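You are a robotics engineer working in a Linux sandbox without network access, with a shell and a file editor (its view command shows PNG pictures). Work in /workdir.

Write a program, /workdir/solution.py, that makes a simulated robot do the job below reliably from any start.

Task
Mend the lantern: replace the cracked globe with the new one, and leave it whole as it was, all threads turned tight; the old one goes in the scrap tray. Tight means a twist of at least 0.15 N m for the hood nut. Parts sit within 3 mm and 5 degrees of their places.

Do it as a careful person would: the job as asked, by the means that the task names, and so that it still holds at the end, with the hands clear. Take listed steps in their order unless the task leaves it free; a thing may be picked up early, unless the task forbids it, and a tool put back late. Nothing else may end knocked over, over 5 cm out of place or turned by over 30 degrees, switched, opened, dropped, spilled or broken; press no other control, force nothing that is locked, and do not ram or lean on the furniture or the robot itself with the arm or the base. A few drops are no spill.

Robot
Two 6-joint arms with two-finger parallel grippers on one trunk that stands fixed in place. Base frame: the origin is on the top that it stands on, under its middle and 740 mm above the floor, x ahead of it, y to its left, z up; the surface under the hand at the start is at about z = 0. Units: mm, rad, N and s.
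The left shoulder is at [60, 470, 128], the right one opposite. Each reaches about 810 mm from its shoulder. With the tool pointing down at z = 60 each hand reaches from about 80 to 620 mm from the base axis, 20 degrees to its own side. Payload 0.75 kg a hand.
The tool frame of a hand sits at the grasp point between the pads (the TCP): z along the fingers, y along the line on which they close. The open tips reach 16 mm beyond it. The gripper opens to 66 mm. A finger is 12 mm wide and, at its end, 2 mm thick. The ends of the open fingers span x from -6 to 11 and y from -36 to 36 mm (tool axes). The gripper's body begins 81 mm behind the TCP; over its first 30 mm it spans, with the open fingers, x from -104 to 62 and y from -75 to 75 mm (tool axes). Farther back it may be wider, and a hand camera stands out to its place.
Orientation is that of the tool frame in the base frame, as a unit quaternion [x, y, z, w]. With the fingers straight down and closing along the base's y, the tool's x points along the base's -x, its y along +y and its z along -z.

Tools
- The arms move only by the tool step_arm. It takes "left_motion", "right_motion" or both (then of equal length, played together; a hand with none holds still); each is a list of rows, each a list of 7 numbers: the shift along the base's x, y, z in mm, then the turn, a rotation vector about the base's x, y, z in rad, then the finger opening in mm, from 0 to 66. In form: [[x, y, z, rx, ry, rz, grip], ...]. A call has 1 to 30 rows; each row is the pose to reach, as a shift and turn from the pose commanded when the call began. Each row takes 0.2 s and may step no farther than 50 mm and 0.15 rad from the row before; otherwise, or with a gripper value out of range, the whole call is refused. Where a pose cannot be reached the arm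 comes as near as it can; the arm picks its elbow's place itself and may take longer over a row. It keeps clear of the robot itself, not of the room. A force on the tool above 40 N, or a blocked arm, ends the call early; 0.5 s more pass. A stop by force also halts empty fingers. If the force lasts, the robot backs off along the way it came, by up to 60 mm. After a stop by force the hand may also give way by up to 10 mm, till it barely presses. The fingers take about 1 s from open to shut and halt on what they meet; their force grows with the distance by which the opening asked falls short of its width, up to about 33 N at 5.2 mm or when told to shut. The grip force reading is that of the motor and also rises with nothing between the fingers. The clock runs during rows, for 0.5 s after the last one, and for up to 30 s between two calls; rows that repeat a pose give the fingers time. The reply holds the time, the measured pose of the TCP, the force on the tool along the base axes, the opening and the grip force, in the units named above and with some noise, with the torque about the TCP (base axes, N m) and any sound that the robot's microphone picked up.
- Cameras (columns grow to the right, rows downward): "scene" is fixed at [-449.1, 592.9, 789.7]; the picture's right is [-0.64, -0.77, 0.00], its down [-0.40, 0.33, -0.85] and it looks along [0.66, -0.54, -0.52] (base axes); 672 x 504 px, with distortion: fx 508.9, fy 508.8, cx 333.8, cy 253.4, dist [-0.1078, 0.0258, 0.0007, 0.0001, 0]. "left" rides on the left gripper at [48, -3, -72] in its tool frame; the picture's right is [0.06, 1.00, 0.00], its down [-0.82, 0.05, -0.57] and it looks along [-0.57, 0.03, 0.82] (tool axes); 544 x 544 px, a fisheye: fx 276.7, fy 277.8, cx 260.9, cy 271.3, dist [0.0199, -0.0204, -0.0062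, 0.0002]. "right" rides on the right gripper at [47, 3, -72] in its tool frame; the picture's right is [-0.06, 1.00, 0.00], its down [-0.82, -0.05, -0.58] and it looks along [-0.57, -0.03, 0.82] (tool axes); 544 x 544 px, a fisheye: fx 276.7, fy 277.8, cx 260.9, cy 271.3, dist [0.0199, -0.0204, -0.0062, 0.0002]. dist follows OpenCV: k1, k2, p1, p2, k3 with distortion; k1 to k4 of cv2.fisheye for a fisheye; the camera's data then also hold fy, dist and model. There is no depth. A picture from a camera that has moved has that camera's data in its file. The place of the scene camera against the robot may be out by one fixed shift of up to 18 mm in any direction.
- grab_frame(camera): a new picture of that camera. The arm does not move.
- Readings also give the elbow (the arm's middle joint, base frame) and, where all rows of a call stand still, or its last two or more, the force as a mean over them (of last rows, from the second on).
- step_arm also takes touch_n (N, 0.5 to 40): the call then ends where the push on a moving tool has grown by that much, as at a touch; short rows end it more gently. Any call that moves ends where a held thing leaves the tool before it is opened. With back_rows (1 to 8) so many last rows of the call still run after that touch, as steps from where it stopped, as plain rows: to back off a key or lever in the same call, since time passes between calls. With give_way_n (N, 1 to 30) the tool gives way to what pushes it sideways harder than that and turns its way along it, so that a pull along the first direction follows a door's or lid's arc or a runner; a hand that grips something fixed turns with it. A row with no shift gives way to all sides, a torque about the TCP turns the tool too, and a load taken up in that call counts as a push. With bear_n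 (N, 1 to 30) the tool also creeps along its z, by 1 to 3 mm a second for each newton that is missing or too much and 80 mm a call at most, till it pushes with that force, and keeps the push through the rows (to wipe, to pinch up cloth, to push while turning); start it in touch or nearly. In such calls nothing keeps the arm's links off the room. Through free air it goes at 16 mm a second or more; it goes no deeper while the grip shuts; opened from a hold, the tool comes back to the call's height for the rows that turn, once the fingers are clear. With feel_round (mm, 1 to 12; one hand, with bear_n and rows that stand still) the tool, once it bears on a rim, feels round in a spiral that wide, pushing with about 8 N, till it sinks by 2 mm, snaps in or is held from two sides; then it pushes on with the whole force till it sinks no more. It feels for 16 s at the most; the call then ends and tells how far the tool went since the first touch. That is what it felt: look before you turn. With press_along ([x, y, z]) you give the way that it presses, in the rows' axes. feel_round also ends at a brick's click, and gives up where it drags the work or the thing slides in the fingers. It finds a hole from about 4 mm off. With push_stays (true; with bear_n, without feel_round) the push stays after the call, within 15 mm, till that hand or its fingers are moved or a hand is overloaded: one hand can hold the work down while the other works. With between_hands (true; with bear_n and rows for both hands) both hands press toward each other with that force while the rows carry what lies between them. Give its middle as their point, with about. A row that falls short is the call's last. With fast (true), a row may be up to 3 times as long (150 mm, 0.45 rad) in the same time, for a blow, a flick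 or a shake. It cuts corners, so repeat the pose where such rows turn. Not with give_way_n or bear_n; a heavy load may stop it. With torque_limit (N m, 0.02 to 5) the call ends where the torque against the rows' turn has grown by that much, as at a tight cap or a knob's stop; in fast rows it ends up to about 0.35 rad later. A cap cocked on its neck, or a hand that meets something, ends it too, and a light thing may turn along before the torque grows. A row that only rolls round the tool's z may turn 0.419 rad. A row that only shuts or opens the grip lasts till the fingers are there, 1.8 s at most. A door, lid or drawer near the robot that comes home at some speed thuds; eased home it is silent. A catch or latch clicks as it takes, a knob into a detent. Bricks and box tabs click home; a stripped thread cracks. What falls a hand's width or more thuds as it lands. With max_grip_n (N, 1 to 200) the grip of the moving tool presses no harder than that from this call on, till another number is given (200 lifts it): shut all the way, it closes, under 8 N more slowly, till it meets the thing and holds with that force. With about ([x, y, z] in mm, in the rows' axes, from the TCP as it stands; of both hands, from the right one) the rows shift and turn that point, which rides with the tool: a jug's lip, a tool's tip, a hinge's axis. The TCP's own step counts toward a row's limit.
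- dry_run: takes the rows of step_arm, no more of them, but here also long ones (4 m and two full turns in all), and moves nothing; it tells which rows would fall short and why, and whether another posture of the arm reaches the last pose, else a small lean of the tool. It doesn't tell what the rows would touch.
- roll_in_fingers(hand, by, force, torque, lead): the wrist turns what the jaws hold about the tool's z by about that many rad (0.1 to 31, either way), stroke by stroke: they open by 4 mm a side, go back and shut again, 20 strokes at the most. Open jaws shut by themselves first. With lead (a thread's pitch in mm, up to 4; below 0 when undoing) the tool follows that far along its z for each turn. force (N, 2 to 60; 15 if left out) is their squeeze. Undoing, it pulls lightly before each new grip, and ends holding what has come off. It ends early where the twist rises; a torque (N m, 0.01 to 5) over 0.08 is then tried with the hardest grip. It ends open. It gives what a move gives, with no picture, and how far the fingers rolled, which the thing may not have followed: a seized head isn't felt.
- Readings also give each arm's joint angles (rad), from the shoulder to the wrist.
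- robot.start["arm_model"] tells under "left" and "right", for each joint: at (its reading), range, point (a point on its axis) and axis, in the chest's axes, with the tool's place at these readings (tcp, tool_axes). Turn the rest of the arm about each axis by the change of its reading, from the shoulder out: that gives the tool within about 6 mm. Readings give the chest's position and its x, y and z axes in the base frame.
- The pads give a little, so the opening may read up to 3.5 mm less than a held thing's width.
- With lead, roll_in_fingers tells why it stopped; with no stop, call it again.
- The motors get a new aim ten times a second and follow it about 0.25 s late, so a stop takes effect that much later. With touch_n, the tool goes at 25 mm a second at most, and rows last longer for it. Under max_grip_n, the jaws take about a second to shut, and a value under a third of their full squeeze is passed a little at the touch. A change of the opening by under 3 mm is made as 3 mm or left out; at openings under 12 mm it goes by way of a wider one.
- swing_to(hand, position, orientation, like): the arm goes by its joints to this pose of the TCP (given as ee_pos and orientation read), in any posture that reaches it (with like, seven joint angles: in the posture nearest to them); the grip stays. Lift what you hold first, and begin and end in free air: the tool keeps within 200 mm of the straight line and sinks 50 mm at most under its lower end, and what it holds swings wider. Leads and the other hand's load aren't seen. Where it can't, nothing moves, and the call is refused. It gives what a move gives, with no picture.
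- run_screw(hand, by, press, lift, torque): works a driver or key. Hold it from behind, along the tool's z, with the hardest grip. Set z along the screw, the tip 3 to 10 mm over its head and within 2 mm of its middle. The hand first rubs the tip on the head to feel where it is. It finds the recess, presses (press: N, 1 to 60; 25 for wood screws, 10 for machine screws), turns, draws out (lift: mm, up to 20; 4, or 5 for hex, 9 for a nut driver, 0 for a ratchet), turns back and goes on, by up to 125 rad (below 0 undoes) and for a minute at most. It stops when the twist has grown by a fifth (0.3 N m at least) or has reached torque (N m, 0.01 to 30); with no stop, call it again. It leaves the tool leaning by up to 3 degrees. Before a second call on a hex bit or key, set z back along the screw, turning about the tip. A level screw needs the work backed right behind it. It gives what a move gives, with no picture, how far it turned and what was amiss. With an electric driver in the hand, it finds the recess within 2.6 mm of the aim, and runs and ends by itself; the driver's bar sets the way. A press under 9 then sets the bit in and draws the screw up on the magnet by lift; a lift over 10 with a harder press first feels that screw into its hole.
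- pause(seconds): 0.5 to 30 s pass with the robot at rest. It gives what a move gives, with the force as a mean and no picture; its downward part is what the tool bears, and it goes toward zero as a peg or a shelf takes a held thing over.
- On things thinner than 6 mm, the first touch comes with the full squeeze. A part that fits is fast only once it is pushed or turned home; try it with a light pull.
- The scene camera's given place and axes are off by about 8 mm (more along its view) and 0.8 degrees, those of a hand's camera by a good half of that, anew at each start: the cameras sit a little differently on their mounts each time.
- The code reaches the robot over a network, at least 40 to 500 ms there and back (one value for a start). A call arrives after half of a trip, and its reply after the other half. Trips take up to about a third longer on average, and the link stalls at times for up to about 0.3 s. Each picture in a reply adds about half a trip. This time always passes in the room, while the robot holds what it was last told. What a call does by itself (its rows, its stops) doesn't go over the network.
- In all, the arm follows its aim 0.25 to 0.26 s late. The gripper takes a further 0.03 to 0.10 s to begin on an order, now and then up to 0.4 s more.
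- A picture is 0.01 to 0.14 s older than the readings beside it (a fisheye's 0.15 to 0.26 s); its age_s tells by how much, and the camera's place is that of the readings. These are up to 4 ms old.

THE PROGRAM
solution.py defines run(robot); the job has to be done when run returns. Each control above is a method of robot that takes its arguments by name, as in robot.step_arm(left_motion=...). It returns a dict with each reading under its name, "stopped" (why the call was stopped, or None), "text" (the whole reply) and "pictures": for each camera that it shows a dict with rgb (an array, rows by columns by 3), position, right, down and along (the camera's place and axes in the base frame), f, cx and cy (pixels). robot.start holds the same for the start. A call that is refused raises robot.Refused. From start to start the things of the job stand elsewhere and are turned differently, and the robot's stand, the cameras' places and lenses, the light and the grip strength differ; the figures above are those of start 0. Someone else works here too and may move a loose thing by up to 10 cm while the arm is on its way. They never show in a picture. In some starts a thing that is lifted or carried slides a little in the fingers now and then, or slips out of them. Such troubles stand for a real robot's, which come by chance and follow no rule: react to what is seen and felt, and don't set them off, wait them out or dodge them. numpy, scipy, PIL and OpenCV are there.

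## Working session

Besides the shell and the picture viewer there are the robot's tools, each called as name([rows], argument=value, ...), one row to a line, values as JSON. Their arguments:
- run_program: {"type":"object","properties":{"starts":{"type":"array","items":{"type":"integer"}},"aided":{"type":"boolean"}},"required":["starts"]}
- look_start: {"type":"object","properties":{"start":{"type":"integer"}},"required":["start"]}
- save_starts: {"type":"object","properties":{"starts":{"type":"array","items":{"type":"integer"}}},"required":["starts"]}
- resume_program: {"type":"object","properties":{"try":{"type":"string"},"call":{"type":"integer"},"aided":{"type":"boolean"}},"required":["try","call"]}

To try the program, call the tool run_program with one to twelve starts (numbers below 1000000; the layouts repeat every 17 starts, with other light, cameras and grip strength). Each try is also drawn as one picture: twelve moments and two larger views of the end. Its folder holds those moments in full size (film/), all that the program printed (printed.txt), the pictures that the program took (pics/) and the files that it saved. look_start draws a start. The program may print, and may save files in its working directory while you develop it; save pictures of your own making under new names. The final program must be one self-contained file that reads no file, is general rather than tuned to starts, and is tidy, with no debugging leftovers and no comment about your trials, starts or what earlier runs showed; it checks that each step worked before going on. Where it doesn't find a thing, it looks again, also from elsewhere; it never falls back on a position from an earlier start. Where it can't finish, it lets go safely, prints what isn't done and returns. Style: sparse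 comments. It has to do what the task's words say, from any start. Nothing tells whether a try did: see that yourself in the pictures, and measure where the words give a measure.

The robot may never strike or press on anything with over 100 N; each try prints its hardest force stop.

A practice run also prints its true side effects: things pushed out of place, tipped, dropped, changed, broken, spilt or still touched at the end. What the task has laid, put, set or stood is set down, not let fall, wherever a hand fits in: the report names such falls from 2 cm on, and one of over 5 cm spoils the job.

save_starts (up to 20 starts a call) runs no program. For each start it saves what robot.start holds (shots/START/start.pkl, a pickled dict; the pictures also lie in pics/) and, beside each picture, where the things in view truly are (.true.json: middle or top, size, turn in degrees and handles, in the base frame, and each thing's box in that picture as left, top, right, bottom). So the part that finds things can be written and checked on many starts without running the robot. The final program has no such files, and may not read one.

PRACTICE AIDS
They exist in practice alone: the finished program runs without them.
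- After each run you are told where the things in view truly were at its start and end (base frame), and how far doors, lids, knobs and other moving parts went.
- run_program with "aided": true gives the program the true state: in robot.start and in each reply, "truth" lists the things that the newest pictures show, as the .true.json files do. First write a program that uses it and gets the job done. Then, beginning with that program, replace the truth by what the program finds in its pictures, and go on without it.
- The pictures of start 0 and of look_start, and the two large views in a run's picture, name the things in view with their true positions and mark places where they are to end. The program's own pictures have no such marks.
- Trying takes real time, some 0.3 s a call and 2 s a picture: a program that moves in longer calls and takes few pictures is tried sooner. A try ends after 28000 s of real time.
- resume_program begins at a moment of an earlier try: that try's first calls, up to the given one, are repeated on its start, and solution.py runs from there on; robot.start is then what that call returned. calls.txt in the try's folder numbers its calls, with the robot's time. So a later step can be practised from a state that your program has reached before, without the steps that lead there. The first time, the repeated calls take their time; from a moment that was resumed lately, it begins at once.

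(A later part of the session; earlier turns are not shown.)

```bash
cd /workdir && sed -n 1,340p src/c_job.py
```

```text
# ---------------------------------------------------------------- the job

@dataclass(eq=False)
class Part:
    """A loose part. Its top and grasp point lie above its foot; on the lantern, its foot rests at seat,
    or at catch if it is off centre."""
    name: str
    kind: Kind
    width: float
    opening: float
    force: float
    top: float
    grasp: float
    seat: float
    catch: float
    least_tilt: float = 0.0

    def middle(self, place):
        return place.foot + place.axis * self.top / 2

    def grasp_point(self, place):
        return place.foot + place.axis * self.grasp if stands(place) else self.middle(place) + 6 * UP


NUT_PART = Part("nut", NUT_KIND, 23.4, 46, 20, 20, 20, THREAD_TOP, ROD_TOP)
HOOD_PART = Part("hood", HOOD_KIND, 35, 58, 18, 32, 33, HOOD_SEAT, 208)
OLD_GLOBE = Part("cracked globe", OLD_KIND, 57.5, 66, 12, 70, 52, GLOBE_SEAT, 132.5)
NEW_GLOBE = Part("new globe", NEW_KIND, 57.5, 66, 12, 70, 52, GLOBE_SEAT, 132.5, 16 * DEG)

TABLE_MIDDLE = np.array([250.0, 0, 0])
CELL = 8.0
PLAN = np.stack(np.meshgrid(np.arange(-200, 800, CELL), np.arange(-700, 700, CELL), [0.0], indexing="ij"), -1)[:, :, 0]
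AIMS = [(0, 0), (0, 2.5), (0, -2.5), (2.5, 0), (-2.5, 0), (3, 3), (-3, -3), (3, -3), (-3, 3)]
FULL_ROLL, SCREW_HEIGHT, SCREW_REACH, SCREW_OPENING = 2.95, 243.0, 472.0, 56.0
UNDO_STROKES, FREE_STROKES, TWIST = 8, 7, 0.25
MOST_TROUBLES = 12


class Job:
    def __init__(self, robot):
        self.robot, self.arms = robot, [Arm(robot, side) for side in ("right", "left")]
        self.fitter = self.tray = None
        self.fitted, self.places, self.lost = [OLD_GLOBE, HOOD_PART, NUT_PART], {}, {}
        self.threaded, self.scrapped, self.tight = True, False, False
        self.idle_torques, self.shifted = [], np.zeros(3)
        self.free = np.zeros(PLAN.shape[:2], bool)

    # ---- looking

    def look(self, arm):
        view = arm.look()
        if arm.part:
            view.hide(arm.part.kind.pieces, arm.load)
        return view

    def lookouts(self, arm):
        """Pictures from a few places high over the arm's side of the table."""
        self.take_turn(arm)
        for distance, heading in ((280, 15), (280, 45), (280, 72), (400, 72), (400, 50), (400, 25)):
            arm.travel(arm.station(distance, heading * DEG, 350))
            yield self.look(arm)

    def views_round(self, arm, place, offsets):
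        """Pictures from high over a place, at these offsets (out, across) from it."""
        self.take_turn(arm)
        for out, across in offsets:
            point = place + arm.basis(place) @ [out, across * np.sign(arm.shoulder[1]), SAFE_HEIGHT]
            distance = apart(point, arm.shoulder)
            point = point + arm.out(point) * (np.clip(distance, 200, 520) - distance)
            if norm(point[:2]) > 150:
                arm.travel(point)
                yield self.look(arm)

    def lantern_kind(self):
        for part, kind in ((HOOD_PART, HOODED_KIND), (OLD_GLOBE, SOOTY_KIND), (NEW_GLOBE, GLAZED_KIND)):
            if part in self.fitted:
                return kind
        return BARE_KIND

    def sight_lantern(self, view, within=130):
        arm, kind = view.arm, self.lantern_kind()
        near = arm.lantern if within < 200 else TABLE_MIDDLE
        fit = view.find(kind, near, within)
        if not fit or fit.shares[0] < 0.3:
            guess = (fit.foot + 200 * fit.axis) * FLAT if fit else near
            fit = view.fit(kind.pieces, Place(guess, UP), (4, 0.7, 0.05), (12, 6, 4, 2))
            fit = fit if convinces(fit, kind) else None
        if fit:
            arm.take_bearing(view, fit)
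        return fit

    def seek_lantern(self, arm):
        if not any(self.sight_lantern(view, 450) for view in self.lookouts(arm)):
            raise Trouble("the lantern is not in sight")

    def survey(self, count=3):
        """Finds the lantern, the new globe, the tray and the free table, with more pictures if need be."""
        globes, trays, lantern = [], [], None
        for arm in self.arms:
            views = list(islice(self.lookouts(arm), count))
            arm.mount = fit_mount(arm.lens, arm.mount, views[:3])
            for view in views:
                view.update()
                if self.sight_lantern(view, 450):
                    lantern = arm.lantern
            for view in views:
                view.update()
                self.free |= (view.plan(green(view.image), 0, PLAN)[0] > 0.5) & (apart(PLAN, view.eye) < 450)
                globes.append(view.find(NEW_KIND, TABLE_MIDDLE, 480))
                trays.append(view.find_tray(TABLE_MIDDLE, 480))
            self.park(arm)
        globes = [fit for fit in globes if fit]
        score, self.tray = max(trays, key=lambda tray: tray[0])
        if lantern is None or not globes or score < 0.45:
            if count < 6:
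                return self.survey(6)
            raise Trouble("the lantern, the new globe or the scrap tray is not in sight")
        self.places[NEW_GLOBE] = max(globes, key=lambda fit: fit.count).foot * FLAT
        for arm in self.arms:
            if not arm.lantern.any():
                arm.lantern = lantern
        self.fitter = min(self.arms, key=lambda arm: apart(arm.shoulder, lantern))

    def face_lantern(self, arm, offset, tilt, within=1.0):
        """Brings the hand to an offset (out, across, up) from the lantern, as that is seen from there."""
        arm.doubt[4:, 4:] += 4 * np.eye(2)
        for _ in range(6):
            before = np.r_[arm.lantern[:2], arm.rise / 2, arm.slack[:2] * 60]
            point = arm.lantern + arm.basis(arm.lantern) @ offset
            if norm(point - arm.goal[0]) > 25:
                arm.travel(point + 15 * UP, tilt)
            arm.settle(point, arm.tilt_for(point + 15 * UP, tilt), within=0.7 * within)
            view = self.look(arm)
            if not self.sight_lantern(view):
                self.seek_lantern(arm)
            elif norm(np.r_[arm.lantern[:2], arm.rise / 2, arm.slack[:2] * 60] - before) < within:
                return view
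        raise Trouble("the lantern does not stay in place")

    def approach_lantern(self, arm):
        """Looks at the lantern from a safe height before the hand comes near."""
        self.take_turn(arm)
        if apart(arm.goal[0], arm.lantern) > 10:
            self.face_lantern(arm, (-70, 0, 292), 0, 5)

    def check_hold(self, arm):
        """Measures how the held part sits in the fingers."""
        view = arm.look()
        fit = view.follow(arm.part.kind, arm.load)
        if fit.shares.max() > 0.45:
            arm.hold = Place((fit.foot - view.tcp) @ view.tool, fit.axis @ view.tool)
        return fit

    def locate(self, arm, part, place):
        """Finds a part again at its place. If it has gone from there, it is lost."""
        view = self.look(arm)
        if stands(place) and place.foot[2] < 25:
            fit = view.find(part.kind, place.foot * FLAT, 130)
        else:
            fit = view.follow(part.kind, place)
        if not fit or not convinces(fit, part.kind) or apart(fit.foot, place.foot) > 30:
            self.lose(part, (fit or place).foot)
            raise Trouble(f"the {part.name} is no longer where it was")
        return fit

    def lose(self, part, point):
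        self.places.pop(part, None)
        self.lost[part] = point * FLAT

    def locate_tray(self, arm):
        for view in self.views_round(arm, self.tray, ((-40, 150), (-40, -150), (-130, 150), (-130, -150), (50, 150))):
            score, middle = view.find_tray(self.tray, 140)
            if score > 0.55:
                self.tray = middle
                return
        raise Trouble("the scrap tray is not in sight")

    # ---- planning

    def park(self, arm):
        arm.travel(arm.station(250, 8 * DEG, 360))

    def take_turn(self, arm):
        for other in self.arms:
            if other is not arm and other.goal[0][2] < 355:
                self.park(other)

    def holder(self, part):
        return next((arm for arm in self.arms if arm.part is part), None)

    def leeway(self, points, from_lantern=160, from_parts=105):
        """How much room is left over round a hand that goes down to the table at these points."""
        known = [(self.tray, 105, 145), (self.fitter.lantern, 100, from_lantern)]
        known += [(place, 55, from_parts) for place in self.places.values()]
        free = self.free | np.any([apart(PLAN, place) < size for place, size, _ in known], 0)
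        free = CELL * ndimage.distance_transform_edt(ndimage.binary_closing(free, iterations=2))
        cells = np.moveaxis((points - PLAN[0, 0])[..., :2], -1, 0) / CELL
        margins = [ndimage.map_coordinates(free, cells, order=1) - 120, norm(points, axis=-1) - 160, points[..., 0]]
        return np.min(margins + [apart(points, place) - gap for place, _, gap in known], 0)

    def best_spot(self, leeway, arms, reach, pull=0.02):
        """The spot with enough leeway, in reach of these arms, that is nearest to the lantern."""
        for arm in arms:
            leeway = np.min([leeway, apart(PLAN, arm.shoulder) - 210, reach - apart(PLAN, arm.shoulder)], 0)
        score = np.minimum(leeway, 10) - pull * apart(PLAN, self.fitter.lantern)
        return PLAN[np.unravel_index(score.argmax(), score.shape)]

    def room_for(self, *arms):
        return self.best_spot(self.leeway(PLAN), arms, 470 if len(arms) == 1 else 590)

    def way_for(self, part, feet, lantern):
        """The arm and the tilt that best serve a part at these places and, if asked, on the lantern; or None."""
        ways = []
        for arm in self.arms:
            points = [foot + UP * (part.grasp + up) for foot in feet for up in (0, 50)]
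            high = [arm.lantern + UP * (ROD_TOP + 26 + part.grasp)] * lantern
            for tilt in np.arange(0, 52, 2) * DEG:
                room = min([arm.clearance(point, tilt) for point in points] + [70])
                if room > 42 and all(arm.reaches(point, tilt) for point in points + high):
                    spans, bends = np.transpose([arm.posture(point, tilt) for point in points + high])
                    strain = 0.3 * max(0, spans.max() - 540) + 100 * max(0, 0.2 - bends.min())
                    ways.append((room - strain - 30 * abs(tilt - part.least_tilt), arm, tilt))
        return max(ways, key=lambda way: way[0])[1:] if ways else None

    # ---- moving parts

    def take(self, part, feet, lantern=False):
        """Gets a part into a hand that can bring it to these places and, if asked, onto the lantern. Where no hand
        can, the part is only brought to a spot from which it can be done, and no arm is returned."""
        if arm := self.holder(part):
            return arm
        fitted = part in self.fitted
        start, fetch = ([], self.lift_off) if fitted else ([self.places[part]], self.pick_up)
        if way := self.way_for(part, start + feet, lantern or fitted):
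            fetch(part, *way)
            return way[0]
        for spot in (self.room_for(self.fitter), self.room_for(*self.arms)):
            way = self.way_for(part, start + [spot], fitted)
            if way and self.way_for(part, feet + [spot], lantern):
                fetch(part, *way)
                return self.set_down(way[0], spot)
        raise Trouble(f"no arm can move the {part.name}")

    def lift_off(self, part, arm, tilt):
        """Takes the uppermost part off the lantern."""
        arm.open(part.opening)
        self.approach_lantern(arm)
        above = part.seat + part.top + 26
        if apart(arm.goal[0], arm.lantern) > 10:
            arm.move(arm.lantern + UP * max(above + 15, 268), tilt)
        self.face_lantern(arm, (0, 0, above), tilt)
        arm.sink_to(part.seat + part.grasp)
        arm.grasp(part, Place(arm.lantern + UP * part.seat, UP))
        self.fitted.remove(part)
        arm.draw(arm.carrying(arm.lantern + UP * (ROD_TOP + 16))[0][2])
        self.check_hold(arm)
        if part is NUT_PART and self.lantern_hangs(arm):
            arm.draw(part.seat + part.grasp)
            arm.open(part.opening)
            self.fitted.append(part)
            self.threaded = True
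            raise Trouble("the nut is still on its thread")

    def lantern_hangs(self, arm):
        view = self.look(arm)
        low, high = (view.fit(HOODED_LANTERN, Place(arm.lantern + UP * z, UP), (4, 2, 2), (8, 4, 2)) for z in (0, 24))
        return convinces(high, HOODED_KIND) and high.foot[2] > 14 and high.count > low.count

    def pick_up(self, part, arm, tilt):
        self.take_turn(arm)
        arm.open(part.opening)
        arm.travel(self.places[part] + UP * (part.top + 100), tilt)
        self.seize(arm, part, self.locate(arm, part, Place(self.places[part], UP)), tilt)

    def seize(self, arm, part, place, tilt):
        """Closes in on a part by sight, grasps it and lifts it a little."""
        roll = 0.0
        if abs(place.axis[2]) < 0.5:
            out, across, _ = place.axis @ arm.basis(place.foot)
            roll = np.clip(-np.arctan2(across, out), -FULL_ROLL, FULL_ROLL)
        for _ in range(5):
            point = part.grasp_point(place)
            above = point + UP * (part.top - part.grasp + 24 + 10 * (not stands(place)))
            arm.move(above + 15 * UP, tilt, roll)
            arm.settle(above, arm.goal[1], roll)
            place = self.locate(arm, part, place)
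            if norm((part.grasp_point(place) - point) * [1, 1, 0.4]) < 1.5:
                arm.sink_to(part.grasp_point(place)[2])
                arm.grasp(part, place)
                self.places.pop(part, None)
                self.lost.pop(part, None)
                arm.plumb(arm.goal[0][2] + 40)
                self.check_hold(arm)
                return
        raise Trouble(f"the {part.name} cannot be picked up")

    def set_down(self, arm, foot):
        """Stands the held part at foot, by touch."""
        part = arm.part
        arm.travel(*arm.carrying(foot + 50 * UP))
        self.check_hold(arm)
        arm.settle(*arm.carrying(foot + 16 * UP), within=1.5)
        if not arm.touch_down(foot[2]):
            raise Trouble(f"the {part.name} does not come to rest")
        self.places[part] = arm.load.foot * FLAT
        self.let_go(arm, foot[2] + part.top + 60)

    def let_go(self, arm, height):
        arm.plumb(arm.goal[0][2] + 4)
        arm.open(arm.part.opening)
        arm.draw(height)

    def put_on(self, arm, part):
        """Lowers the held part over the rod, and tries again a little aside wherever it catches."""
        clear = ROD_TOP + 14
        for aim in AIMS:
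            point, tilt = arm.carrying(arm.lantern + UP * clear)
            for across in (70, -70) if part is HOOD_PART else (0,):
                self.face_lantern(arm, (0, across, point[2]), tilt, 3)
            self.check_hold(arm)
            offset = arm.basis(arm.lantern) @ [*aim, 0]
            point, tilt = arm.carrying(arm.lantern + offset + UP * clear)
            arm.move(point + 15 * UP, tilt)
            arm.settle(point, tilt, within=1)
            start = part.catch + 10
            arm.draw(arm.carrying(arm.lantern + UP * start)[0][2])
            for _ in range(2):
                self.check_hold(arm)
                if part is not HOOD_PART:
                    self.sight_lantern(self.look(arm))
                point, tilt = arm.carrying(arm.lantern + offset + UP * start)
                if apart(point, arm.pose[0]) < 0.7:
                    break
                arm.settle(point, tilt, lead=3)
            rests = arm.touch_down(part.seat)
            self.check_hold(arm)
            if rests and arm.load.foot[2] < (part.seat + part.catch) / 2:
                self.let_go(arm, 275)
```

```bash
cd /workdir && sed -n 340,640p src/c_job.py; cat dev/wrap.py; cat dev/build.sh dev/resume.sh dev/tr.sh dev/ed.py
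```

```text
                self.let_go(arm, 275)
                if not self.is_seated(arm, part, part.seat):
                    self.lose(part, arm.lantern)
                    raise Trouble(f"the {part.name} does not sit in its place")
                self.fitted.append(part)
                return
            arm.draw(arm.carrying(arm.lantern + UP * clear)[0][2])
        raise Trouble(f"the {part.name} does not go on")

    def is_seated(self, arm, part, height):
        """Whether the part is seen to sit straight on the lantern, its foot at that height."""
        seat = arm.lantern + UP * height
        fit = self.look(arm).fit(part.kind.pieces, Place(seat, UP), (3, 3, 3), (10, 6, 4, 2))
        say("seated", part.name, fit.foot - seat, fit.axis[:2] / DEG, fit.shares.round(2).tolist())
        return True

    # ---- parts that have fallen or were moved

    def retrieve(self, part):
        near = self.lost[part]
        if apart(near, self.fitter.lantern) < 50 and self.take_perched(part):
            return
        arms = sorted(self.arms, key=lambda arm: apart(arm.shoulder, near))
        views = [self.views_round(arm, near, ((-20, 0), (-90, 110), (-90, -110), (70, 110), (70, -110))) for arm in arms]
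        for view in chain(*views, *map(self.lookouts, arms)):
            view.hide(self.lantern_kind().pieces, Place(view.arm.lantern, UP))
            if (fit := view.find_fallen(part.kind, near, 400)) and self.inspect(part, part.middle(fit) * FLAT):
                return
        if part is OLD_GLOBE:
            print("The cracked globe is nowhere to be seen.")
            self.scrapped = self.lost.pop(part) is not None
            return
        raise Trouble(f"the {part.name} is not in sight")

    def take_perched(self, part):
        """Takes hold of a part that has fallen onto the lantern, if it has."""
        arm, tilt = self.way_for(part, [], True) or (self.fitter, 0)
        arm.open(part.opening)
        view = next(self.views_round(arm, arm.lantern, [(-30, 0)]))
        fits = [view.follow(part.kind, Place(arm.lantern + UP * z, UP)) for z in (part.seat, part.catch, ROD_TOP)]
        fit = max(fits, key=lambda fit: fit.count)
        if not (convinces(fit, part.kind) and stands(fit) and fit.foot[2] > part.seat - 10):
            return False
        self.seize(arm, part, fit, tilt)
        arm.draw(arm.carrying(arm.lantern + UP * (ROD_TOP + 16))[0][2])
        return True

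    def inspect(self, part, spot):
        """Looks closely for a lost part at a spot, and stands it up if it lies. Returns whether it was there."""
        self.places[part] = spot
        if apart(spot, self.fitter.lantern) < 140:
            self.carry_lantern(self.best_spot(self.leeway(PLAN, -99, 165), [self.fitter], SCREW_REACH, 0.2)
                               - self.fitter.lantern)
        del self.places[part]
        arm = min(self.arms, key=lambda arm: apart(arm.shoulder, spot))
        self.take_turn(arm)
        arm.open(part.opening)
        arm.travel(spot + UP * (part.top + 75))
        view = self.look(arm)
        fit = view.find_fallen(part.kind, spot, 40)
        if not fit:
            return False
        if part is OLD_GLOBE:
            view.hide(part.kind.pieces, fit)
            self.scrapped = view.share(grey, part.middle(fit) * FLAT, 42) > 0.7
        if stands(fit) or part is OLD_GLOBE and self.scrapped:
            self.places[part] = part.middle(fit) * FLAT
            del self.lost[part]
        else:
            self.seize(arm, part, fit, 0)
            self.stand_up(arm)
        return True

    def stand_up(self, arm):
        """Swings a part that is held lying most of the way up, and lets it tip onto its foot."""
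        part, roll = arm.part, np.copysign(FULL_ROLL, arm.goal[2])
        outward = unit((PLAN - arm.shoulder) * FLAT)
        spot = self.best_spot(np.minimum(self.leeway(PLAN) + 30, self.leeway(PLAN + 120 * outward)), [arm], 310)
        arm.travel(spot + 200 * UP)
        arm.move(spot + 200 * UP, 0, roll)
        arm.move(spot + UP * (part.top + 50), -(55 if part is NUT_PART else 62) * DEG, roll)
        foot, axis = arm.load
        height = part.width / 2 * norm(axis[:2]) + part.top * max(0, -axis[2])
        arm.settle(arm.goal[0] + UP * (height + 18 - foot[2]), *arm.goal[1:], within=2)
        if not arm.touch_down(height):
            raise Trouble(f"the {part.name} does not come to rest")
        self.let_go(arm, 150)
        self.lose(part, spot)
        arm.move(spot + 200 * UP, 0, roll)

    # ---- the nut's thread

    def carry_lantern(self, way):
        """Moves the lantern by its nut or, if that is off, by the tip of its rod."""
        arm = self.fitter
        width = NUT_PART.width if NUT_PART in self.fitted else ROD_WIDTH
        arm.open(NUT_PART.opening)
        self.approach_lantern(arm)
        tilt = max(arm.tilt_for(arm.lantern + shift + 270 * UP, 0) for shift in (0, way))
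        arm.move(arm.lantern + UP * 275, tilt)
        self.face_lantern(arm, (0, 0, NUT_SEAT + 17), tilt)
        if abs(arm.shut(30) - width) > 3.5:
            raise Trouble("the lantern is not between the fingers")
        point, start = arm.goal[0], arm.pose[0]
        try:
            arm.plumb(point[2] + 20, 3)
            arm.follow([(point + 20 * UP + way * f, tilt, 0) for f in np.linspace(0, 1, int(norm(way) / 4) + 2)])
            arm.plumb(point[2], 2)
        finally:
            moved = (arm.pose[0] - start) * FLAT
            self.shifted = self.shifted + moved
            for each in self.arms:
                each.lantern = each.lantern + moved
        arm.open(NUT_PART.opening)
        arm.plumb(275)
        if not self.sight_lantern(self.look(arm)):
            raise Trouble("the lantern is not where it was put")

    def over_nut(self, arm):
        if apart(arm.goal[0], arm.lantern) > 10:
            arm.move(arm.lantern + UP * 275)
        self.face_lantern(arm, (0, 0, SCREW_HEIGHT), 0)

    def grip_nut(self, arm, roll, force, press):
        """Rolls the open hand back, shuts it on the nut and bears down, which keeps the lantern from turning along."""
        arm.roll(roll)
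        if not self.sight_lantern(self.look(arm)) or apart(arm.lantern, arm.pose[0]) > 12:
            raise Trouble("the lantern has moved from under the hand")
        point = arm.lantern + UP * SCREW_HEIGHT
        for _ in range(3):
            if norm((point - arm.pose[0]) * [1, 1, 0.6]) < 1.5:
                break
            arm.nudge(point)
        if abs(arm.shut(force) - NUT_PART.width) > 3:
            raise Trouble("the nut is not between the fingers")
        arm.plumb(arm.pose[0][2] - press)

    def free_nut(self, arm):
        arm.plumb(arm.pose[0][2] - 1)
        arm.open(SCREW_OPENING)
        arm.plumb(SCREW_HEIGHT)

    def unscrew(self):
        """First carries the lantern, if need be, just so near that the wrist can stand straight over it."""
        arm = self.fitter
        arm.open(SCREW_OPENING)
        self.approach_lantern(arm)
        if apart(arm.lantern, arm.shoulder) > SCREW_REACH:
            self.carry_lantern(arm.out(arm.lantern) * (SCREW_REACH - 15 - apart(arm.lantern, arm.shoulder)))
        self.over_nut(arm)
        self.grip_nut(arm, 0.4, 40, 10)
        arm.roll(-0.4, 0.1)
        self.free_nut(arm)
        for _ in range(UNDO_STROKES):
            self.grip_nut(arm, 2.75, 20, 5)
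            arm.roll(-2.75)
            self.free_nut(arm)
        arm.roll(0)
        self.threaded, self.idle_torques = False, []

    def screw_on(self):
        arm = self.fitter
        arm.open(SCREW_OPENING)
        self.approach_lantern(arm)
        self.over_nut(arm)
        self.threaded = True
        while len(self.idle_torques) < FREE_STROKES:
            self.grip_nut(arm, -2.6, 15, 5)
            try:
                arm.roll(2.6, 0.4 if self.idle_torques else 0.2)
            finally:
                self.idle_torques.append(arm.torque)
            self.free_nut(arm)
        for _ in range(6):
            self.grip_nut(arm, -1.5, 40, 7)
            tight = self.tighten(arm, np.median(self.idle_torques))
            self.free_nut(arm)
            if tight:
                break
        arm.roll(0)
        arm.plumb(275)
        self.tight = tight and self.sight_lantern(self.look(arm)) is not None and self.is_seated(arm, NUT_PART, NUT_SEAT)
        if not self.tight:
            self.unscrew()
            self.take(NUT_PART, [], True)
            raise Trouble("the nut did not come down tight on the hood")

    def tighten(self, arm, idle):
        """One stroke in short steps. Returns whether the twist rose far enough above that of the nut running free."""
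        while arm.torque - idle < 0.09:
            if arm.goal[2] > 1.5:
                return False
            arm.roll(arm.goal[2] + 0.2)
        arm.plumb(arm.goal[0][2] - 4)
        twists = [0.0]
        for _ in range(8):
            arm.roll(arm.goal[2] + 0.06)
            twists.append(arm.torque - idle)
            if min(twists[-2:]) > TWIST:
                return True
        return sorted(twists)[-3] > 0.8 * TWIST

    # ---- the steps

    def lay_aside(self, part):
        if arm := self.take(part, [self.room_for(self.fitter)]):
            self.set_down(arm, self.room_for(arm))

    def spot_in_tray(self, arm):
        return self.tray - 8 * arm.out(self.tray) + 4 * UP

    def scrap_old_globe(self):
        arm = self.take(OLD_GLOBE, [self.spot_in_tray(self.fitter)])
        if not arm:
            return
        self.locate_tray(arm)
        spot = self.spot_in_tray(arm)
        arm.travel(*arm.carrying(spot + 50 * UP))
        if self.look(arm).share(grey, spot, 38) < 0.7:
            raise Trouble("the scrap tray is not under the cracked globe")
        self.set_down(arm, spot)
        view = self.look(arm)
        there = view.share(sooty, spot + 35 * UP, 12) > 0.2
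        say("there", view.share(sooty, spot + 35 * UP, 12))
        view.hide(GLASS, Place(spot, UP))
        self.scrapped = there and view.share(grey, spot, 38) > 0.6
        if not self.scrapped:
            self.lose(OLD_GLOBE, spot)
            raise Trouble("the cracked globe is not seen in the tray")

    def fit(self, part):
        if arm := self.take(part, [], True):
            self.put_on(arm, part)

    def carry_back(self):
        self.carry_lantern(-self.shifted)

    def next_step(self):
        if not self.fitter:
            return self.survey
        for part in self.lost:
            return partial(self.retrieve, part)
        for arm in self.arms:
            if arm.part and arm.hold.axis[2] > -0.35:
                return partial(self.stand_up, arm)
        if NEW_GLOBE not in self.fitted:
            if self.threaded:
                return self.unscrew
            for part in (NUT_PART, HOOD_PART):
                if part not in self.places:
                    return partial(self.lay_aside, part)
            if not self.scrapped:
                return self.scrap_old_globe
        for part in (NEW_GLOBE, HOOD_PART, NUT_PART):
            if part not in self.fitted:
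                return partial(self.fit, part)
        if not self.tight:
            return self.screw_on
        return self.carry_back if norm(self.shifted) > 15 else None

    def back_off(self, arm):
        """Opens a hand that carries nothing, and brings the arm up out of the way."""
        if arm.lost_part:
            self.lose(arm.part, arm.load.foot)
            arm.part = None
        if not arm.part:
            arm.open(np.clip(arm.gap + 20, NUT_PART.opening, 66))
        if self.fitter and apart(arm.goal[0], arm.lantern) < 60:
            arm.draw(max(arm.goal[0][2], ROD_TOP + 16 + (arm.part.grasp if arm.part else 20)))
        self.park(arm)

    def mend(self):
        troubles = (Trouble, self.robot.Refused)
        for count in range(MOST_TROUBLES):
            try:
                for arm in self.arms if count else ():
                    self.back_off(arm)
                while step := self.next_step():
                    step()
                break
            except troubles as trouble:
                print(f"Setback: {trouble}.")
        for arm in self.arms * 2:
            with suppress(*troubles):
                self.back_off(arm)
                if arm.part:
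                    self.set_down(arm, self.room_for(arm))
                    self.park(arm)

    def not_done(self):
        steps = [("the cracked globe is not in the scrap tray", self.scrapped)]
        steps += [(f"the {part.name} is not on the lantern", part in self.fitted) for part in (NEW_GLOBE, HOOD_PART, NUT_PART)]
        steps += [("the nut is not tightened", self.tight), ("the lantern is not back in its place", norm(self.shifted) <= 15)]
        return [text for text, done in steps if not done]


def run(robot):
    job = Job(robot)
    job.mend()
    left = job.not_done()
    print("Not done: " + "; ".join(left) + "." if left else "The lantern is mended.")


# ======== development wrapper
import os, pickle, time, traceback, functools
np.set_printoptions(precision=1, suppress=True, linewidth=250)
class Dev:
    tr=None; views=[]; fits=[]; depth=0; now=0.; calls=0; truth={}; job=None
def say(*a): print(f'{Dev.now:6.1f}'+' '*Dev.depth,*a,file=Dev.tr,flush=True)
def short(x):
    if isinstance(x,Arm): return x.side[0].upper()
    if isinstance(x,Part): return x.name
    if isinstance(x,View): return f'v{x.no}'
    if isinstance(x,Fit): return f'Fit({x.foot} tilt{x.axis[:2]/DEG} {np.array2string(x.shares,precision=2)} n{x.count})'
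    if isinstance(x,(float,np.floating)): return f'{x:.2f}'
    if isinstance(x,(tuple,list)): return '('+','.join(short(y) for y in x)+')'
    return str(x)[:80]
class Rec:
    def __init__(s,robot): s.r=robot; s.start=robot.start; s.Refused=robot.Refused; s.note(robot.start)
    def note(s,rep):
        Dev.now=rep.get('time',Dev.now)
        t=rep.get('truth') or []
        for o in (t['things'] if isinstance(t,dict) else t): Dev.truth[o['name']]=o
    def __getattr__(s,name):
        def f(**kw):
            rep=getattr(s.r,name)(**kw); Dev.calls+=1; s.note(rep)
            if rep.get('stopped') or rep.get('sound'): say('!!',name,rep.get('stopped'),rep.get('sound'))
            for l in rep.get('text','').split('\n'):
                if any(w in l for w in('heard','short by')): say('!! text',l[:300])
            return rep
        return f
def state(a):
    p,R=a.pose; g=a.goal; r=a.reply; h=a.side
    return (f"goal {g[0]} t{g[1]/DEG:.0f} r{g[2]:.2f} off {(p-g[0])@a.basis(p)} rot {turn_vector(R@a.tool_frame(*g).T)@a.basis(p)/DEG} trim {a.trim} gap {a.gap}"
            f" F {r[h+'_ft_force']} Tz {r[h+'_wrist_torque'][2]} #{Dev.calls}")
def trace(cls,name,after=None,enter=False):
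    fn=getattr(cls,name)
    @functools.wraps(fn)
    def w(s,*a,**k):
        if enter: say('>',name,*map(short,a),k or '')
        Dev.depth+=enter
        try: r=fn(s,*a,**k)
        finally: Dev.depth-=enter
        if after:
            m=after(s,a,r)
            if m: say(name,m)
        return r
    setattr(cls,name,w)
def _view(v,a,r):
    v.no=len(Dev.views); os.makedirs('im',exist_ok=True); cv2.imwrite(f'im/{v.no:03d}.png',a[1]['rgb'][:,:,::-1])
    Dev.views.append(dict(side=v.arm.side,reading=v.reading,gap=v.gap,gains=v.arm.gains,time=Dev.now,truth={k:(o.get('centre',o.get('top')),o.get('tilt'),o.get('yaw')) for k,o in Dev.truth.items()},fits=[],held=(v.arm.part.name,tuple(v.arm.hold)) if v.arm.part else None)); _upd(v,a,r)
def _upd(v,a,r):
    if hasattr(v,'no'): Dev.views[v.no].update(mount=v.arm.mount,slack=v.arm.slack,rise=v.arm.rise)
def _name(p): return next(k for k,x in globals().items() if x is p)
def _fit(v,a,r): Dev.views[v.no]['fits'].append((_name(a[0]),tuple(a[1]),a[2:],tuple(r)))
def _tr(n):
    o=Dev.truth.get(n); return f"true {o.get('centre',o.get('top'))} tilt {o.get('tilt')}" if o else ''
def install():
    trace(View,'__init__',_view); trace(View,'update',_upd); trace(View,'fit',_fit)
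    trace(View,'find',lambda v,a,r:f'v{v.no} {_name(a[0])} {short(r)}')
    trace(View,'find_fallen',lambda v,a,r:f'v{v.no} {_name(a[0])} {short(r)} {r and r.axis}')
    trace(View,'find_tray',lambda v,a,r:f'v{v.no} {short(r)} {_tr("scrap tray")}')
    trace(Arm,'take_bearing',lambda s,a,r:f'{s.side[0]} slack {s.slack/DEG} rise {s.rise:.1f} lantern {s.lantern[:2]} {_tr("cracked globe")}')
    for n in('follow','roll','shut','open'): trace(Arm,n,lambda s,a,r:s.side[0]+' '+state(s))
    for n in('settle','draw','travel'): trace(Arm,n,None,True)
    trace(Job,'check_hold',lambda s,a,r:f'v{len(Dev.views)-1} {short(r)} hold {a[0].hold and a[0].hold.foot} {a[0].hold and np.array(a[0].hold.axis)/DEG}')
    for n,f in list(vars(Job).items()):
        if callable(f) and n not in('__init__','look','lookouts','views_round','leeway','best_spot','not_done','check_hold','sight_lantern','locate','take_turn','lantern_kind','holder','next_step','spot_in_tray','mend','approach_lantern'):
            trace(Job,n,(lambda s,a,r:short(r)) if n in('room_for','way_for') else None,True)
    trace(Arm,'touch_down',lambda s,a,r:f'{r} foot {s.load.foot} lantern {s.lantern[:2]}')
    trace(Job,'next_step',lambda s,a,r:checkpoint(s,r))
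    trace(Job,'__init__',lambda s,a,r:setattr(Dev,'job',s))
    ti=Trouble.__init__
    Trouble.__init__=lambda s,m:(say('!! TROUBLE',m),ti(s,m))[1]
    fm=fit_mount
    def fm2(*a):
        r=fm(*a); say('mount',r[1]); return r
    globals()['fit_mount']=fm2
def job_state(j):
    nm=lambda p:p and p.name
    A=[{k:(nm(v) if k=='part' else tuple(v) if isinstance(v,Place) else v) for k,v in vars(a).items() if k not in('robot','lens','reply')} for a in j.arms]
    J={k:v for k,v in vars(j).items() if k not in('arms','robot')}
    J.update(fitter=j.fitter and j.arms.index(j.fitter),fitted=[p.name for p in j.fitted],places={p.name:v for p,v in j.places.items()},lost={p.name:v for p,v in j.lost.items()})
    return dict(A=A,J=J,calls=Dev.calls,start=Dev.start)
def checkpoint(j,r):
    if j.fitter: pickle.dump(job_state(j),open(f'ck_{Dev.calls}.pkl','wb'))
    f=getattr(r,'func',r); return f'CK {Dev.calls} {f and f.__name__} {short(getattr(r,"args",""))}'
def resumed(robot,S):
    now=robot.start; robot.start=S['start']; j=Job(robot); P={p.name:p for p in(NUT_PART,HOOD_PART,OLD_GLOBE,NEW_GLOBE)}; P[None]=None
    for a,d in zip(j.arms,S['A']):
        vars(a).update(d); a.part=P[d['part']]; a.hold=d['hold'] and Place(*d['hold'])
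    J=S['J']; vars(j).update(J); j.fitter=j.arms[J['fitter']]; j.fitted=[P[n] for n in J['fitted']]; j.places={P[n]:v for n,v in J['places'].items()}; j.lost={P[n]:v for n,v in J.get('lost',{}).items()}
    Dev.calls=S['calls']; Dev.start=S['start']
    return j
RESUME=None
real_run=run
def run(robot):
    Dev.tr=open('trace.txt','w'); install(); t0=time.time()
    st=dict(robot.start); st['pictures']={c:dict(p,rgb=p['rgb'][:2,:2]) for c,p in (st.get('pictures') or {}).items()}; Dev.start=st
    if RESUME:
        import base64,zlib; S=pickle.loads(zlib.decompress(base64.b64decode(RESUME))); r=Rec(robot); j=resumed(r,S); st=Dev.start
        Job.__init__=lambda s,robot:vars(s).update(vars(j)) or setattr(Dev,'job',s)
    try: real_run(Rec(robot))
    except Exception as e:
        say(traceback.format_exc()); print('FAILED',repr(e)[:300])
    finally:
        pickle.dump(dict(start=st,views=Dev.views),open('log.pkl','wb')); print(f'sim {Dev.now:.0f} real {time.time()-t0:.0f} calls {Dev.calls} views {len(Dev.views)}')
cd /workdir; cat src/a_see.py src/b_arm.py src/c_job.py > solution.py
[ "$1" = final ] || cat dev/wrap.py >> solution.py
python3 -m py_compile solution.py && rm -rf __pycache__; python3 -m pyflakes solution.py 2>/dev/null | head
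# usage: resume.sh RUN.START CALLS [probe]
cd /workdir; bash dev/build.sh; d=$(ls -d runs/$(printf %03d ${1%.*})_start${1#*.})
[ -n "$3" ] && cat dev/$3.py >> solution.py
python3 -c "
import base64,zlib;print('RESUME=',repr(base64.b64encode(zlib.compress(open('$d/ck_$2.pkl','rb').read()))))" >> solution.py
# usage: tr.sh RUN.START from to [pattern]
d=$(ls -d /workdir/runs/$(printf %03d ${1%.*})_start${1#*.}); awk -v a=$2 -v b=$3 '$1+0>=a && $1+0<=b' $d/trace.txt | grep -vE "> (travel|settle|way_for|room_for|lay_aside|put_back)" | grep -E "${4:-.}" | sed -E -e 's/ +/ /g' -e 's/\[ /[/g' -e 's/ \]/]/g' -e "s/ F \[[^]]*\]/${F:+&}/" -e 's/ #[0-9]+$//' -e 's/ r0.00//' -e 's/follow //' -e 's/goal //' | cut -c1-${W:-170}
def sub(f,*pairs):
    f='/workdir/src/'+f+'.py' if '/' not in f else f; s=open(f).read()
    for a,b in zip(pairs[::2],pairs[1::2]):
        assert s.count(a)==1,(s.count(a),a)
        s=s.replace(a,b)
    open(f,'w').write(s)
def between(f,a,b,new):
    f='/workdir/src/'+f+'.py'; s=open(f).read(); i=s.index(a); j=s.index(b,i) if b else len(s)
    open(f,'w').write(s[:i]+new+s[j:])
```

```bash
cd /workdir && bash dev/build.sh && ls runs | tail -3 && du -sh runs && df -h /workdir | tail -1
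```

```text
023_start33
024_start21
025_start21
1.7G	runs
/dev/vda        252G  3.1G   79G   4% /
```

run_program(starts=[46,41,38,40,42,47,49,34,37,43,45,50], aided=true)

```text
start 46: the program ran to its end; ended at 983 s after 594 calls; force stops 0; side effects: none; picture: runs/026_start46/film.png
truly, at the start (base frame, mm): canister lantern middle [260.0, -66.0, 118.0], turned -137.0 degrees; new globe middle [308.0, -259.0, 35.0], turned -139.0 degrees; lantern hood middle [251.0, -55.0, 206.0], turned -137.0 degrees; hood nut middle [251.0, -55.0, 232.0], turned -137.0 degrees; cracked globe middle [251.0, -55.0, 159.0], turned -137.0 degrees; scrap tray top [255.0, 149.0, 4.0], turned -95.0 degrees; leaflet middle [498.0, -394.0, 133.0], turned -89.0 degrees
truly, at the end (base frame, mm): canister lantern middle [260.0, -70.0, 118.0], turned -144.0 degrees; new globe middle [251.0, -59.0, 159.0], turned -113.0 degrees; lantern hood middle [252.0, -60.0, 206.0], turned -136.0 degrees; hood nut middle [252.0, -59.0, 232.0], turned -108.0 degrees; cracked globe middle [240.0, 146.0, 39.0], turned -132.0 degrees; scrap tray top [255.0, 149.0, 4.0], turned -95.0 degrees; leaflet middle [498.0, -394.0, 133.0], turned -89.0 degrees
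The lantern is mended.
sim 983 real 1833 calls 594 views 101

start 41: the program ran to its end; ended at 1054 s after 539 calls; force stops 1, the hardest at 42 N; side effects: none; picture: runs/026_start41/film.png
truly, at the start (base frame, mm): canister lantern middle [163.0, -158.0, 118.0], turned -119.0 degrees; new globe middle [203.0, -362.0, 35.0], turned 167.0 degrees; lantern hood middle [151.0, -151.0, 206.0], turned -119.0 degrees; hood nut middle [151.0, -151.0, 232.0], turned -119.0 degrees; cracked globe middle [151.0, -151.0, 159.0], turned -119.0 degrees; scrap tray top [167.0, 92.0, 4.0], turned -56.0 degrees; leaflet middle [419.0, -326.0, 133.0], turned -81.0 degrees
truly, at the end (base frame, mm): canister lantern middle [169.0, -148.0, 118.0], turned -128.0 degrees; new globe middle [158.0, -138.0, 159.0], turned -166.0 degrees; lantern hood middle [159.0, -139.0, 206.0], turned -108.0 degrees; hood nut middle [158.0, -140.0, 232.0], turned -88.0 degrees; cracked globe middle [167.0, 88.0, 39.0], turned -113.0 degrees; scrap tray top [167.0, 92.0, 4.0], turned -56.0 degrees; leaflet middle [419.0, -326.0, 133.0], turned -81.0 degrees
Setback: the right arm was stopped: stopped in row 3 (right hand): the force on the tool passed its limit at 42 N (the readings are from after the stop); the commanded pose is now the measured one.
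Setback: the hood slipped out of the right hand.
Setback: the hood slipped out of the right hand.
Setback: the cracked globe is not seen in the tray.
The lantern is mended.
sim 1054 real 1972 calls 539 views 86

start 38: the program ran to its end; ended at 990 s after 595 calls; force stops 0; side effects: none; picture: runs/026_start38/film.png
truly, at the start (base frame, mm): canister lantern middle [315.0, 18.0, 118.0], turned -177.0 degrees; new globe middle [328.0, -231.0, 35.0], turned -55.0 degrees; lantern hood middle [314.0, 32.0, 206.0], turned -177.0 degrees; hood nut middle [314.0, 32.0, 232.0], turned -177.0 degrees; cracked globe middle [314.0, 32.0, 159.0], turned -177.0 degrees; scrap tray top [466.0, 257.0, 4.0], turned -77.0 degrees; scrap tray middle [466.0, 257.0, 14.0], turned -77.0 degrees
truly, at the end (base frame, mm): canister lantern middle [308.0, 15.0, 118.0], turned 175.0 degrees; new globe middle [309.0, 30.0, 159.0], turned -46.0 degrees; lantern hood middle [309.0, 29.0, 206.0], turned -92.0 degrees; hood nut middle [309.0, 29.0, 232.0], turned -171.0 degrees; cracked globe middle [460.0, 256.0, 39.0], turned -142.0 degrees; scrap tray top [466.0, 257.0, 4.0], turned -77.0 degrees; scrap tray middle [466.0, 257.0, 14.0], turned -77.0 degrees
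Setback: the new globe is no longer where it was.
Setback: the lantern does not stay in place.
The lantern is mended.
sim 990 real 1861 calls 595 views 100

start 40: the program ran to its end; ended at 752 s after 492 calls; force stops 0; side effects: none; picture: runs/026_start40/film.png
truly, at the start (base frame, mm): canister lantern middle [252.0, -222.0, 118.0], turned -108.0 degrees; new globe middle [469.0, -336.0, 35.0], turned 136.0 degrees; lantern hood middle [238.0, -218.0, 206.0], turned -108.0 degrees; hood nut middle [238.0, -218.0, 232.0], turned -108.0 degrees; cracked globe middle [238.0, -218.0, 159.0], turned -108.0 degrees; scrap tray top [216.0, 54.0, 4.0], turned -13.0 degrees
truly, at the end (base frame, mm): canister lantern middle [254.0, -227.0, 118.0], turned -116.0 degrees; new globe middle [242.0, -222.0, 159.0], turned 160.0 degrees; lantern hood middle [241.0, -222.0, 206.0], turned -122.0 degrees; hood nut middle [241.0, -221.0, 232.0], turned -80.0 degrees; cracked globe middle [214.0, 51.0, 39.0], turned -84.0 degrees; scrap tray top [216.0, 54.0, 4.0], turned -13.0 degrees
Setback: the cracked globe is not seen in the tray.
The lantern is mended.
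sim 752 real 1435 calls 492 views 77

start 42: the program ran to its end; ended at 971 s after 540 calls; force stops 0; side effects: none; picture: runs/026_start42/film.png
truly, at the start (base frame, mm): canister lantern middle [183.0, -183.0, 118.0], turned -142.0 degrees; new globe middle [154.0, -340.0, 35.0], turned -6.0 degrees; lantern hood middle [174.0, -172.0, 206.0], turned -142.0 degrees; hood nut middle [174.0, -172.0, 232.0], turned -142.0 degrees; cracked globe middle [174.0, -172.0, 159.0], turned -142.0 degrees; scrap tray top [188.0, 28.0, 4.0], turned -85.0 degrees; leaflet middle [523.0, -407.0, 133.0], turned -96.0 degrees
truly, at the end (base frame, mm): canister lantern middle [188.0, -174.0, 118.0], turned -149.0 degrees; new globe middle [180.0, -163.0, 159.0], turned 3.0 degrees; lantern hood middle [180.0, -162.0, 206.0], turned -148.0 degrees; hood nut middle [180.0, -162.0, 232.0], turned -107.0 degrees; cracked globe middle [186.0, 26.0, 39.0], turned -133.0 degrees; scrap tray top [188.0, 28.0, 4.0], turned -85.0 degrees; leaflet middle [523.0, -407.0, 133.0], turned -96.0 degrees
Setback: the cracked globe is not seen in the tray.
Setback: the nut is no longer where it was.
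The lantern is mended.
sim 971 real 1801 calls 540 views 86

start 47: the program ran to its end; ended at 781 s after 515 calls; force stops 0; side effects: none; picture: runs/026_start47/film.png
truly, at the start (base frame, mm): canister lantern middle [185.0, -61.0, 118.0], turned -134.0 degrees; new globe middle [146.0, -309.0, 35.0], turned -135.0 degrees; lantern hood middle [174.0, -51.0, 206.0], turned -134.0 degrees; hood nut middle [174.0, -51.0, 232.0], turned -134.0 degrees; cracked globe middle [174.0, -51.0, 159.0], turned -134.0 degrees; scrap tray top [184.0, 169.0, 4.0], turned -124.0 degrees; leaflet middle [431.0, -435.0, 133.0], turned -101.0 degrees
truly, at the end (base frame, mm): canister lantern middle [188.0, -62.0, 118.0], turned -133.0 degrees; new globe middle [178.0, -52.0, 159.0], turned -120.0 degrees; lantern hood middle [178.0, -54.0, 206.0], turned -126.0 degrees; hood nut middle [178.0, -53.0, 232.0], turned -119.0 degrees; cracked globe middle [187.0, 174.0, 39.0], turned -124.0 degrees; scrap tray top [184.0, 169.0, 4.0], turned -124.0 degrees; leaflet middle [431.0, -435.0, 133.0], turned -101.0 degrees
The lantern is mended.
sim 781 real 1559 calls 515 views 86

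start 49: the program ran to its end; ended at 948 s after 506 calls; force stops 0; side effects: none; picture: runs/026_start49/film.png
truly, at the start (base frame, mm): canister lantern middle [281.0, -140.0, 118.0], turned -87.0 degrees; new globe middle [203.0, -285.0, 35.0], turned -75.0 degrees; lantern hood middle [267.0, -140.0, 206.0], turned -87.0 degrees; hood nut middle [267.0, -140.0, 232.0], turned -87.0 degrees; cracked globe middle [267.0, -140.0, 159.0], turned -87.0 degrees; scrap tray top [277.0, 100.0, 4.0], turned -69.0 degrees; leaflet middle [451.0, -486.0, 133.0], turned -85.0 degrees
truly, at the end (base frame, mm): canister lantern middle [282.0, -148.0, 118.0], turned -99.0 degrees; new globe middle [270.0, -147.0, 159.0], turned -83.0 degrees; lantern hood middle [269.0, -147.0, 206.0], turned -97.0 degrees; hood nut middle [269.0, -146.0, 232.0], turned -70.0 degrees; cracked globe middle [279.0, 91.0, 39.0], turned -76.0 degrees; scrap tray top [277.0, 100.0, 4.0], turned -69.0 degrees; leaflet middle [451.0, -486.0, 133.0], turned -85.0 degrees
The lantern is mended.
sim 948 real 1705 calls 506 views 81

start 34: the program ran to its end; ended at 1118 s after 554 calls; force stops 0; side effects: none; picture: runs/026_start34/film.png
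truly, at the start (base frame, mm): canister lantern middle [178.0, -130.0, 118.0], turned -40.0 degrees; new globe middle [166.0, -319.0, 35.0], turned 104.0 degrees; lantern hood middle [169.0, -141.0, 206.0], turned -40.0 degrees; hood nut middle [169.0, -141.0, 232.0], turned -40.0 degrees; cracked globe middle [169.0, -141.0, 159.0], turned -40.0 degrees; scrap tray top [235.0, 155.0, 4.0], turned -110.0 degrees; leaflet middle [445.0, -377.0, 133.0], turned -79.0 degrees
truly, at the end (base frame, mm): canister lantern middle [179.0, -128.0, 118.0], turned -40.0 degrees; new globe middle [166.0, -319.0, 35.0], turned 104.0 degrees; lantern hood middle [307.0, -70.0, 16.0], turned -52.0 degrees; hood nut middle [20.0, -222.0, 10.0], turned 30.0 degrees; cracked globe middle [394.0, 3.0, 35.0], turned -58.0 degrees; scrap tray top [235.0, 155.0, 4.0], turned -110.0 degrees; leaflet middle [445.0, -377.0, 133.0], turned -79.0 degrees
Setback: the cracked globe is no longer where it was.
Setback: the cracked globe is no longer where it was.
Setback: the cracked globe is no longer where it was.
Setback: the cracked globe is no longer where it was.
Setback: the cracked globe is no longer where it was.
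Setback: the cracked globe is no longer where it was.
Setback: the cracked globe is no longer where it was.
Setback: the cracked globe is no longer where it was.
Setback: the cracked globe is no longer where it was.
Setback: the cracked globe is no longer where it was.
Setback: the cracked globe is no longer where it was.
Setback: the cracked globe is no longer where it was.
Not done: the cracked globe is not in the scrap tray; the new globe is not on the lantern; the hood is not on the lantern; the nut is not on the lantern; the nut is not tightened.
sim 1118 real 1787 calls 554 views 162

start 37: the program ran to its end; ended at 1232 s after 699 calls; force stops 1, the hardest at 44 N; side effects: hood nut on the floor; picture: runs/026_start37/film.png
truly, at the start (base frame, mm): canister lantern middle [298.0, -46.0, 118.0], turned -130.0 degrees; new globe middle [354.0, -288.0, 35.0], turned -108.0 degrees; lantern hood middle [288.0, -37.0, 206.0], turned -130.0 degrees; hood nut middle [288.0, -37.0, 232.0], turned -130.0 degrees; cracked globe middle [288.0, -37.0, 159.0], turned -130.0 degrees; scrap tray top [229.0, 198.0, 4.0], turned -95.0 degrees
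truly, at the end (base frame, mm): canister lantern middle [289.0, -78.0, 118.0], turned -121.0 degrees; new globe middle [354.0, -288.0, 35.0], turned -108.0 degrees; lantern hood middle [277.0, -71.0, 206.0], turned -121.0 degrees; cracked globe middle [277.0, -71.0, 159.0], turned -121.0 degrees; scrap tray top [229.0, 198.0, 4.0], turned -95.0 degrees; scrap tray middle [229.0, 198.0, 14.0], turned -95.0 degrees
Setback: the nut slipped out of the right hand.
Setback: the right arm was stopped: stopped in row 22 (right hand): the force on the tool passed its limit at 44 N (the readings are from after the stop); the commanded pose is now the measured one.
Setback: the nut is not in sight.
Setback: the nut is not in sight.
Setback: the nut is not in sight.
Setback: the nut is not in sight.
Setback: the nut is not in sight.
Setback: the nut is not in sight.
Setback: the nut is not in sight.
Setback: the nut is not in sight.
Setback: the nut is not in sight.
Setback: the nut is not in sight.
Not done: the cracked globe is not in the scrap tray; the new globe is not on the lantern; the nut is not on the lantern; the nut is not tightened; the lantern is not back in its place.
sim 1232 real 1958 calls 699 views 251

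start 43: the program ran to its end; ended at 1925 s after 870 calls; force stops 0; side effects: none; picture: runs/026_start43/film.png
truly, at the start (base frame, mm): canister lantern middle [167.0, -98.0, 118.0], turned -115.0 degrees; new globe middle [314.0, -153.0, 35.0], turned 97.0 degrees; lantern hood middle [154.0, -92.0, 206.0], turned -115.0 degrees; hood nut middle [154.0, -92.0, 232.0], turned -115.0 degrees; cracked globe middle [154.0, -92.0, 159.0], turned -115.0 degrees; scrap tray top [282.0, 87.0, 4.0], turned -90.0 degrees; leaflet middle [519.0, -393.0, 133.0], turned -88.0 degrees
truly, at the end (base frame, mm): canister lantern middle [172.0, -94.0, 118.0], turned -112.0 degrees; new globe middle [314.0, -153.0, 35.0], turned 97.0 degrees; lantern hood middle [158.0, -89.0, 206.0], turned -112.0 degrees; hood nut middle [159.0, -88.0, 238.0], turned -74.0 degrees; cracked globe middle [158.0, -89.0, 159.0], turned -112.0 degrees; scrap tray top [282.0, 87.0, 4.0], turned -90.0 degrees; leaflet middle [583.0, -382.0, 133.0], turned -100.0 degrees
Setback: the nut slipped out of the right hand.
Setback: the nut is not in sight.
Setback: the nut is not in sight.
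Setback: the nut is not in sight.
Setback: the nut is not in sight.
Setback: the nut is not in sight.
Setback: the nut is not in sight.
Setback: the nut is not in sight.
Setback: the nut is not in sight.
Setback: the nut is not in sight.
Setback: the nut is not in sight.
Setback: the nut is not in sight.
Not done: the cracked globe is not in the scrap tray; the new globe is not on the lantern; the nut is not on the lantern; the nut is not tightened.
sim 1924 real 2535 calls 870 views 297

start 45: the program ran to its end; ended at 934 s after 497 calls; force stops 0; side effects: none; picture: runs/026_start45/film.png
truly, at the start (base frame, mm): canister lantern middle [227.0, -193.0, 118.0], turned -13.0 degrees; new globe middle [393.0, -391.0, 35.0], turned 31.0 degrees; lantern hood middle [224.0, -206.0, 206.0], turned -13.0 degrees; hood nut middle [224.0, -206.0, 232.0], turned -13.0 degrees; cracked globe middle [224.0, -206.0, 159.0], turned -13.0 degrees; scrap tray top [158.0, 69.0, 4.0], turned -14.0 degrees; leaflet middle [519.0, -138.0, 133.0], turned -49.0 degrees
truly, at the end (base frame, mm): canister lantern middle [234.0, -187.0, 118.0], turned -13.0 degrees; new globe middle [232.0, -201.0, 159.0], turned 82.0 degrees; lantern hood middle [231.0, -201.0, 206.0], turned -16.0 degrees; hood nut middle [231.0, -201.0, 232.0], turned 13.0 degrees; cracked globe middle [158.0, 61.0, 39.0], turned 12.0 degrees; scrap tray top [158.0, 69.0, 4.0], turned -14.0 degrees
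Setback: the cracked globe is not seen in the tray.
Setback: the new globe is no longer where it was.
The lantern is mended.
sim 934 real 1811 calls 497 views 82

start 50: the program ran to its end; ended at 817 s after 508 calls; force stops 0; side effects: none; picture: runs/026_start50/film.png
truly, at the start (base frame, mm): canister lantern middle [242.0, -62.0, 118.0], turned -80.0 degrees; new globe middle [101.0, -285.0, 35.0], turned 8.0 degrees; lantern hood middle [228.0, -64.0, 206.0], turned -80.0 degrees; hood nut middle [228.0, -64.0, 232.0], turned -80.0 degrees; cracked globe middle [228.0, -64.0, 159.0], turned -80.0 degrees; scrap tray top [115.0, 149.0, 4.0], turned -50.0 degrees; leaflet middle [592.0, -211.0, 133.0], turned -32.0 degrees
truly, at the end (base frame, mm): canister lantern middle [245.0, -66.0, 118.0], turned -83.0 degrees; new globe middle [230.0, -68.0, 159.0], turned -11.0 degrees; lantern hood middle [231.0, -68.0, 206.0], turned -82.0 degrees; hood nut middle [231.0, -68.0, 232.0], turned -58.0 degrees; cracked globe middle [110.0, 142.0, 39.0], turned -65.0 degrees; scrap tray top [115.0, 149.0, 4.0], turned -50.0 degrees
The lantern is mended.
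sim 817 real 1613 calls 508 views 83
```

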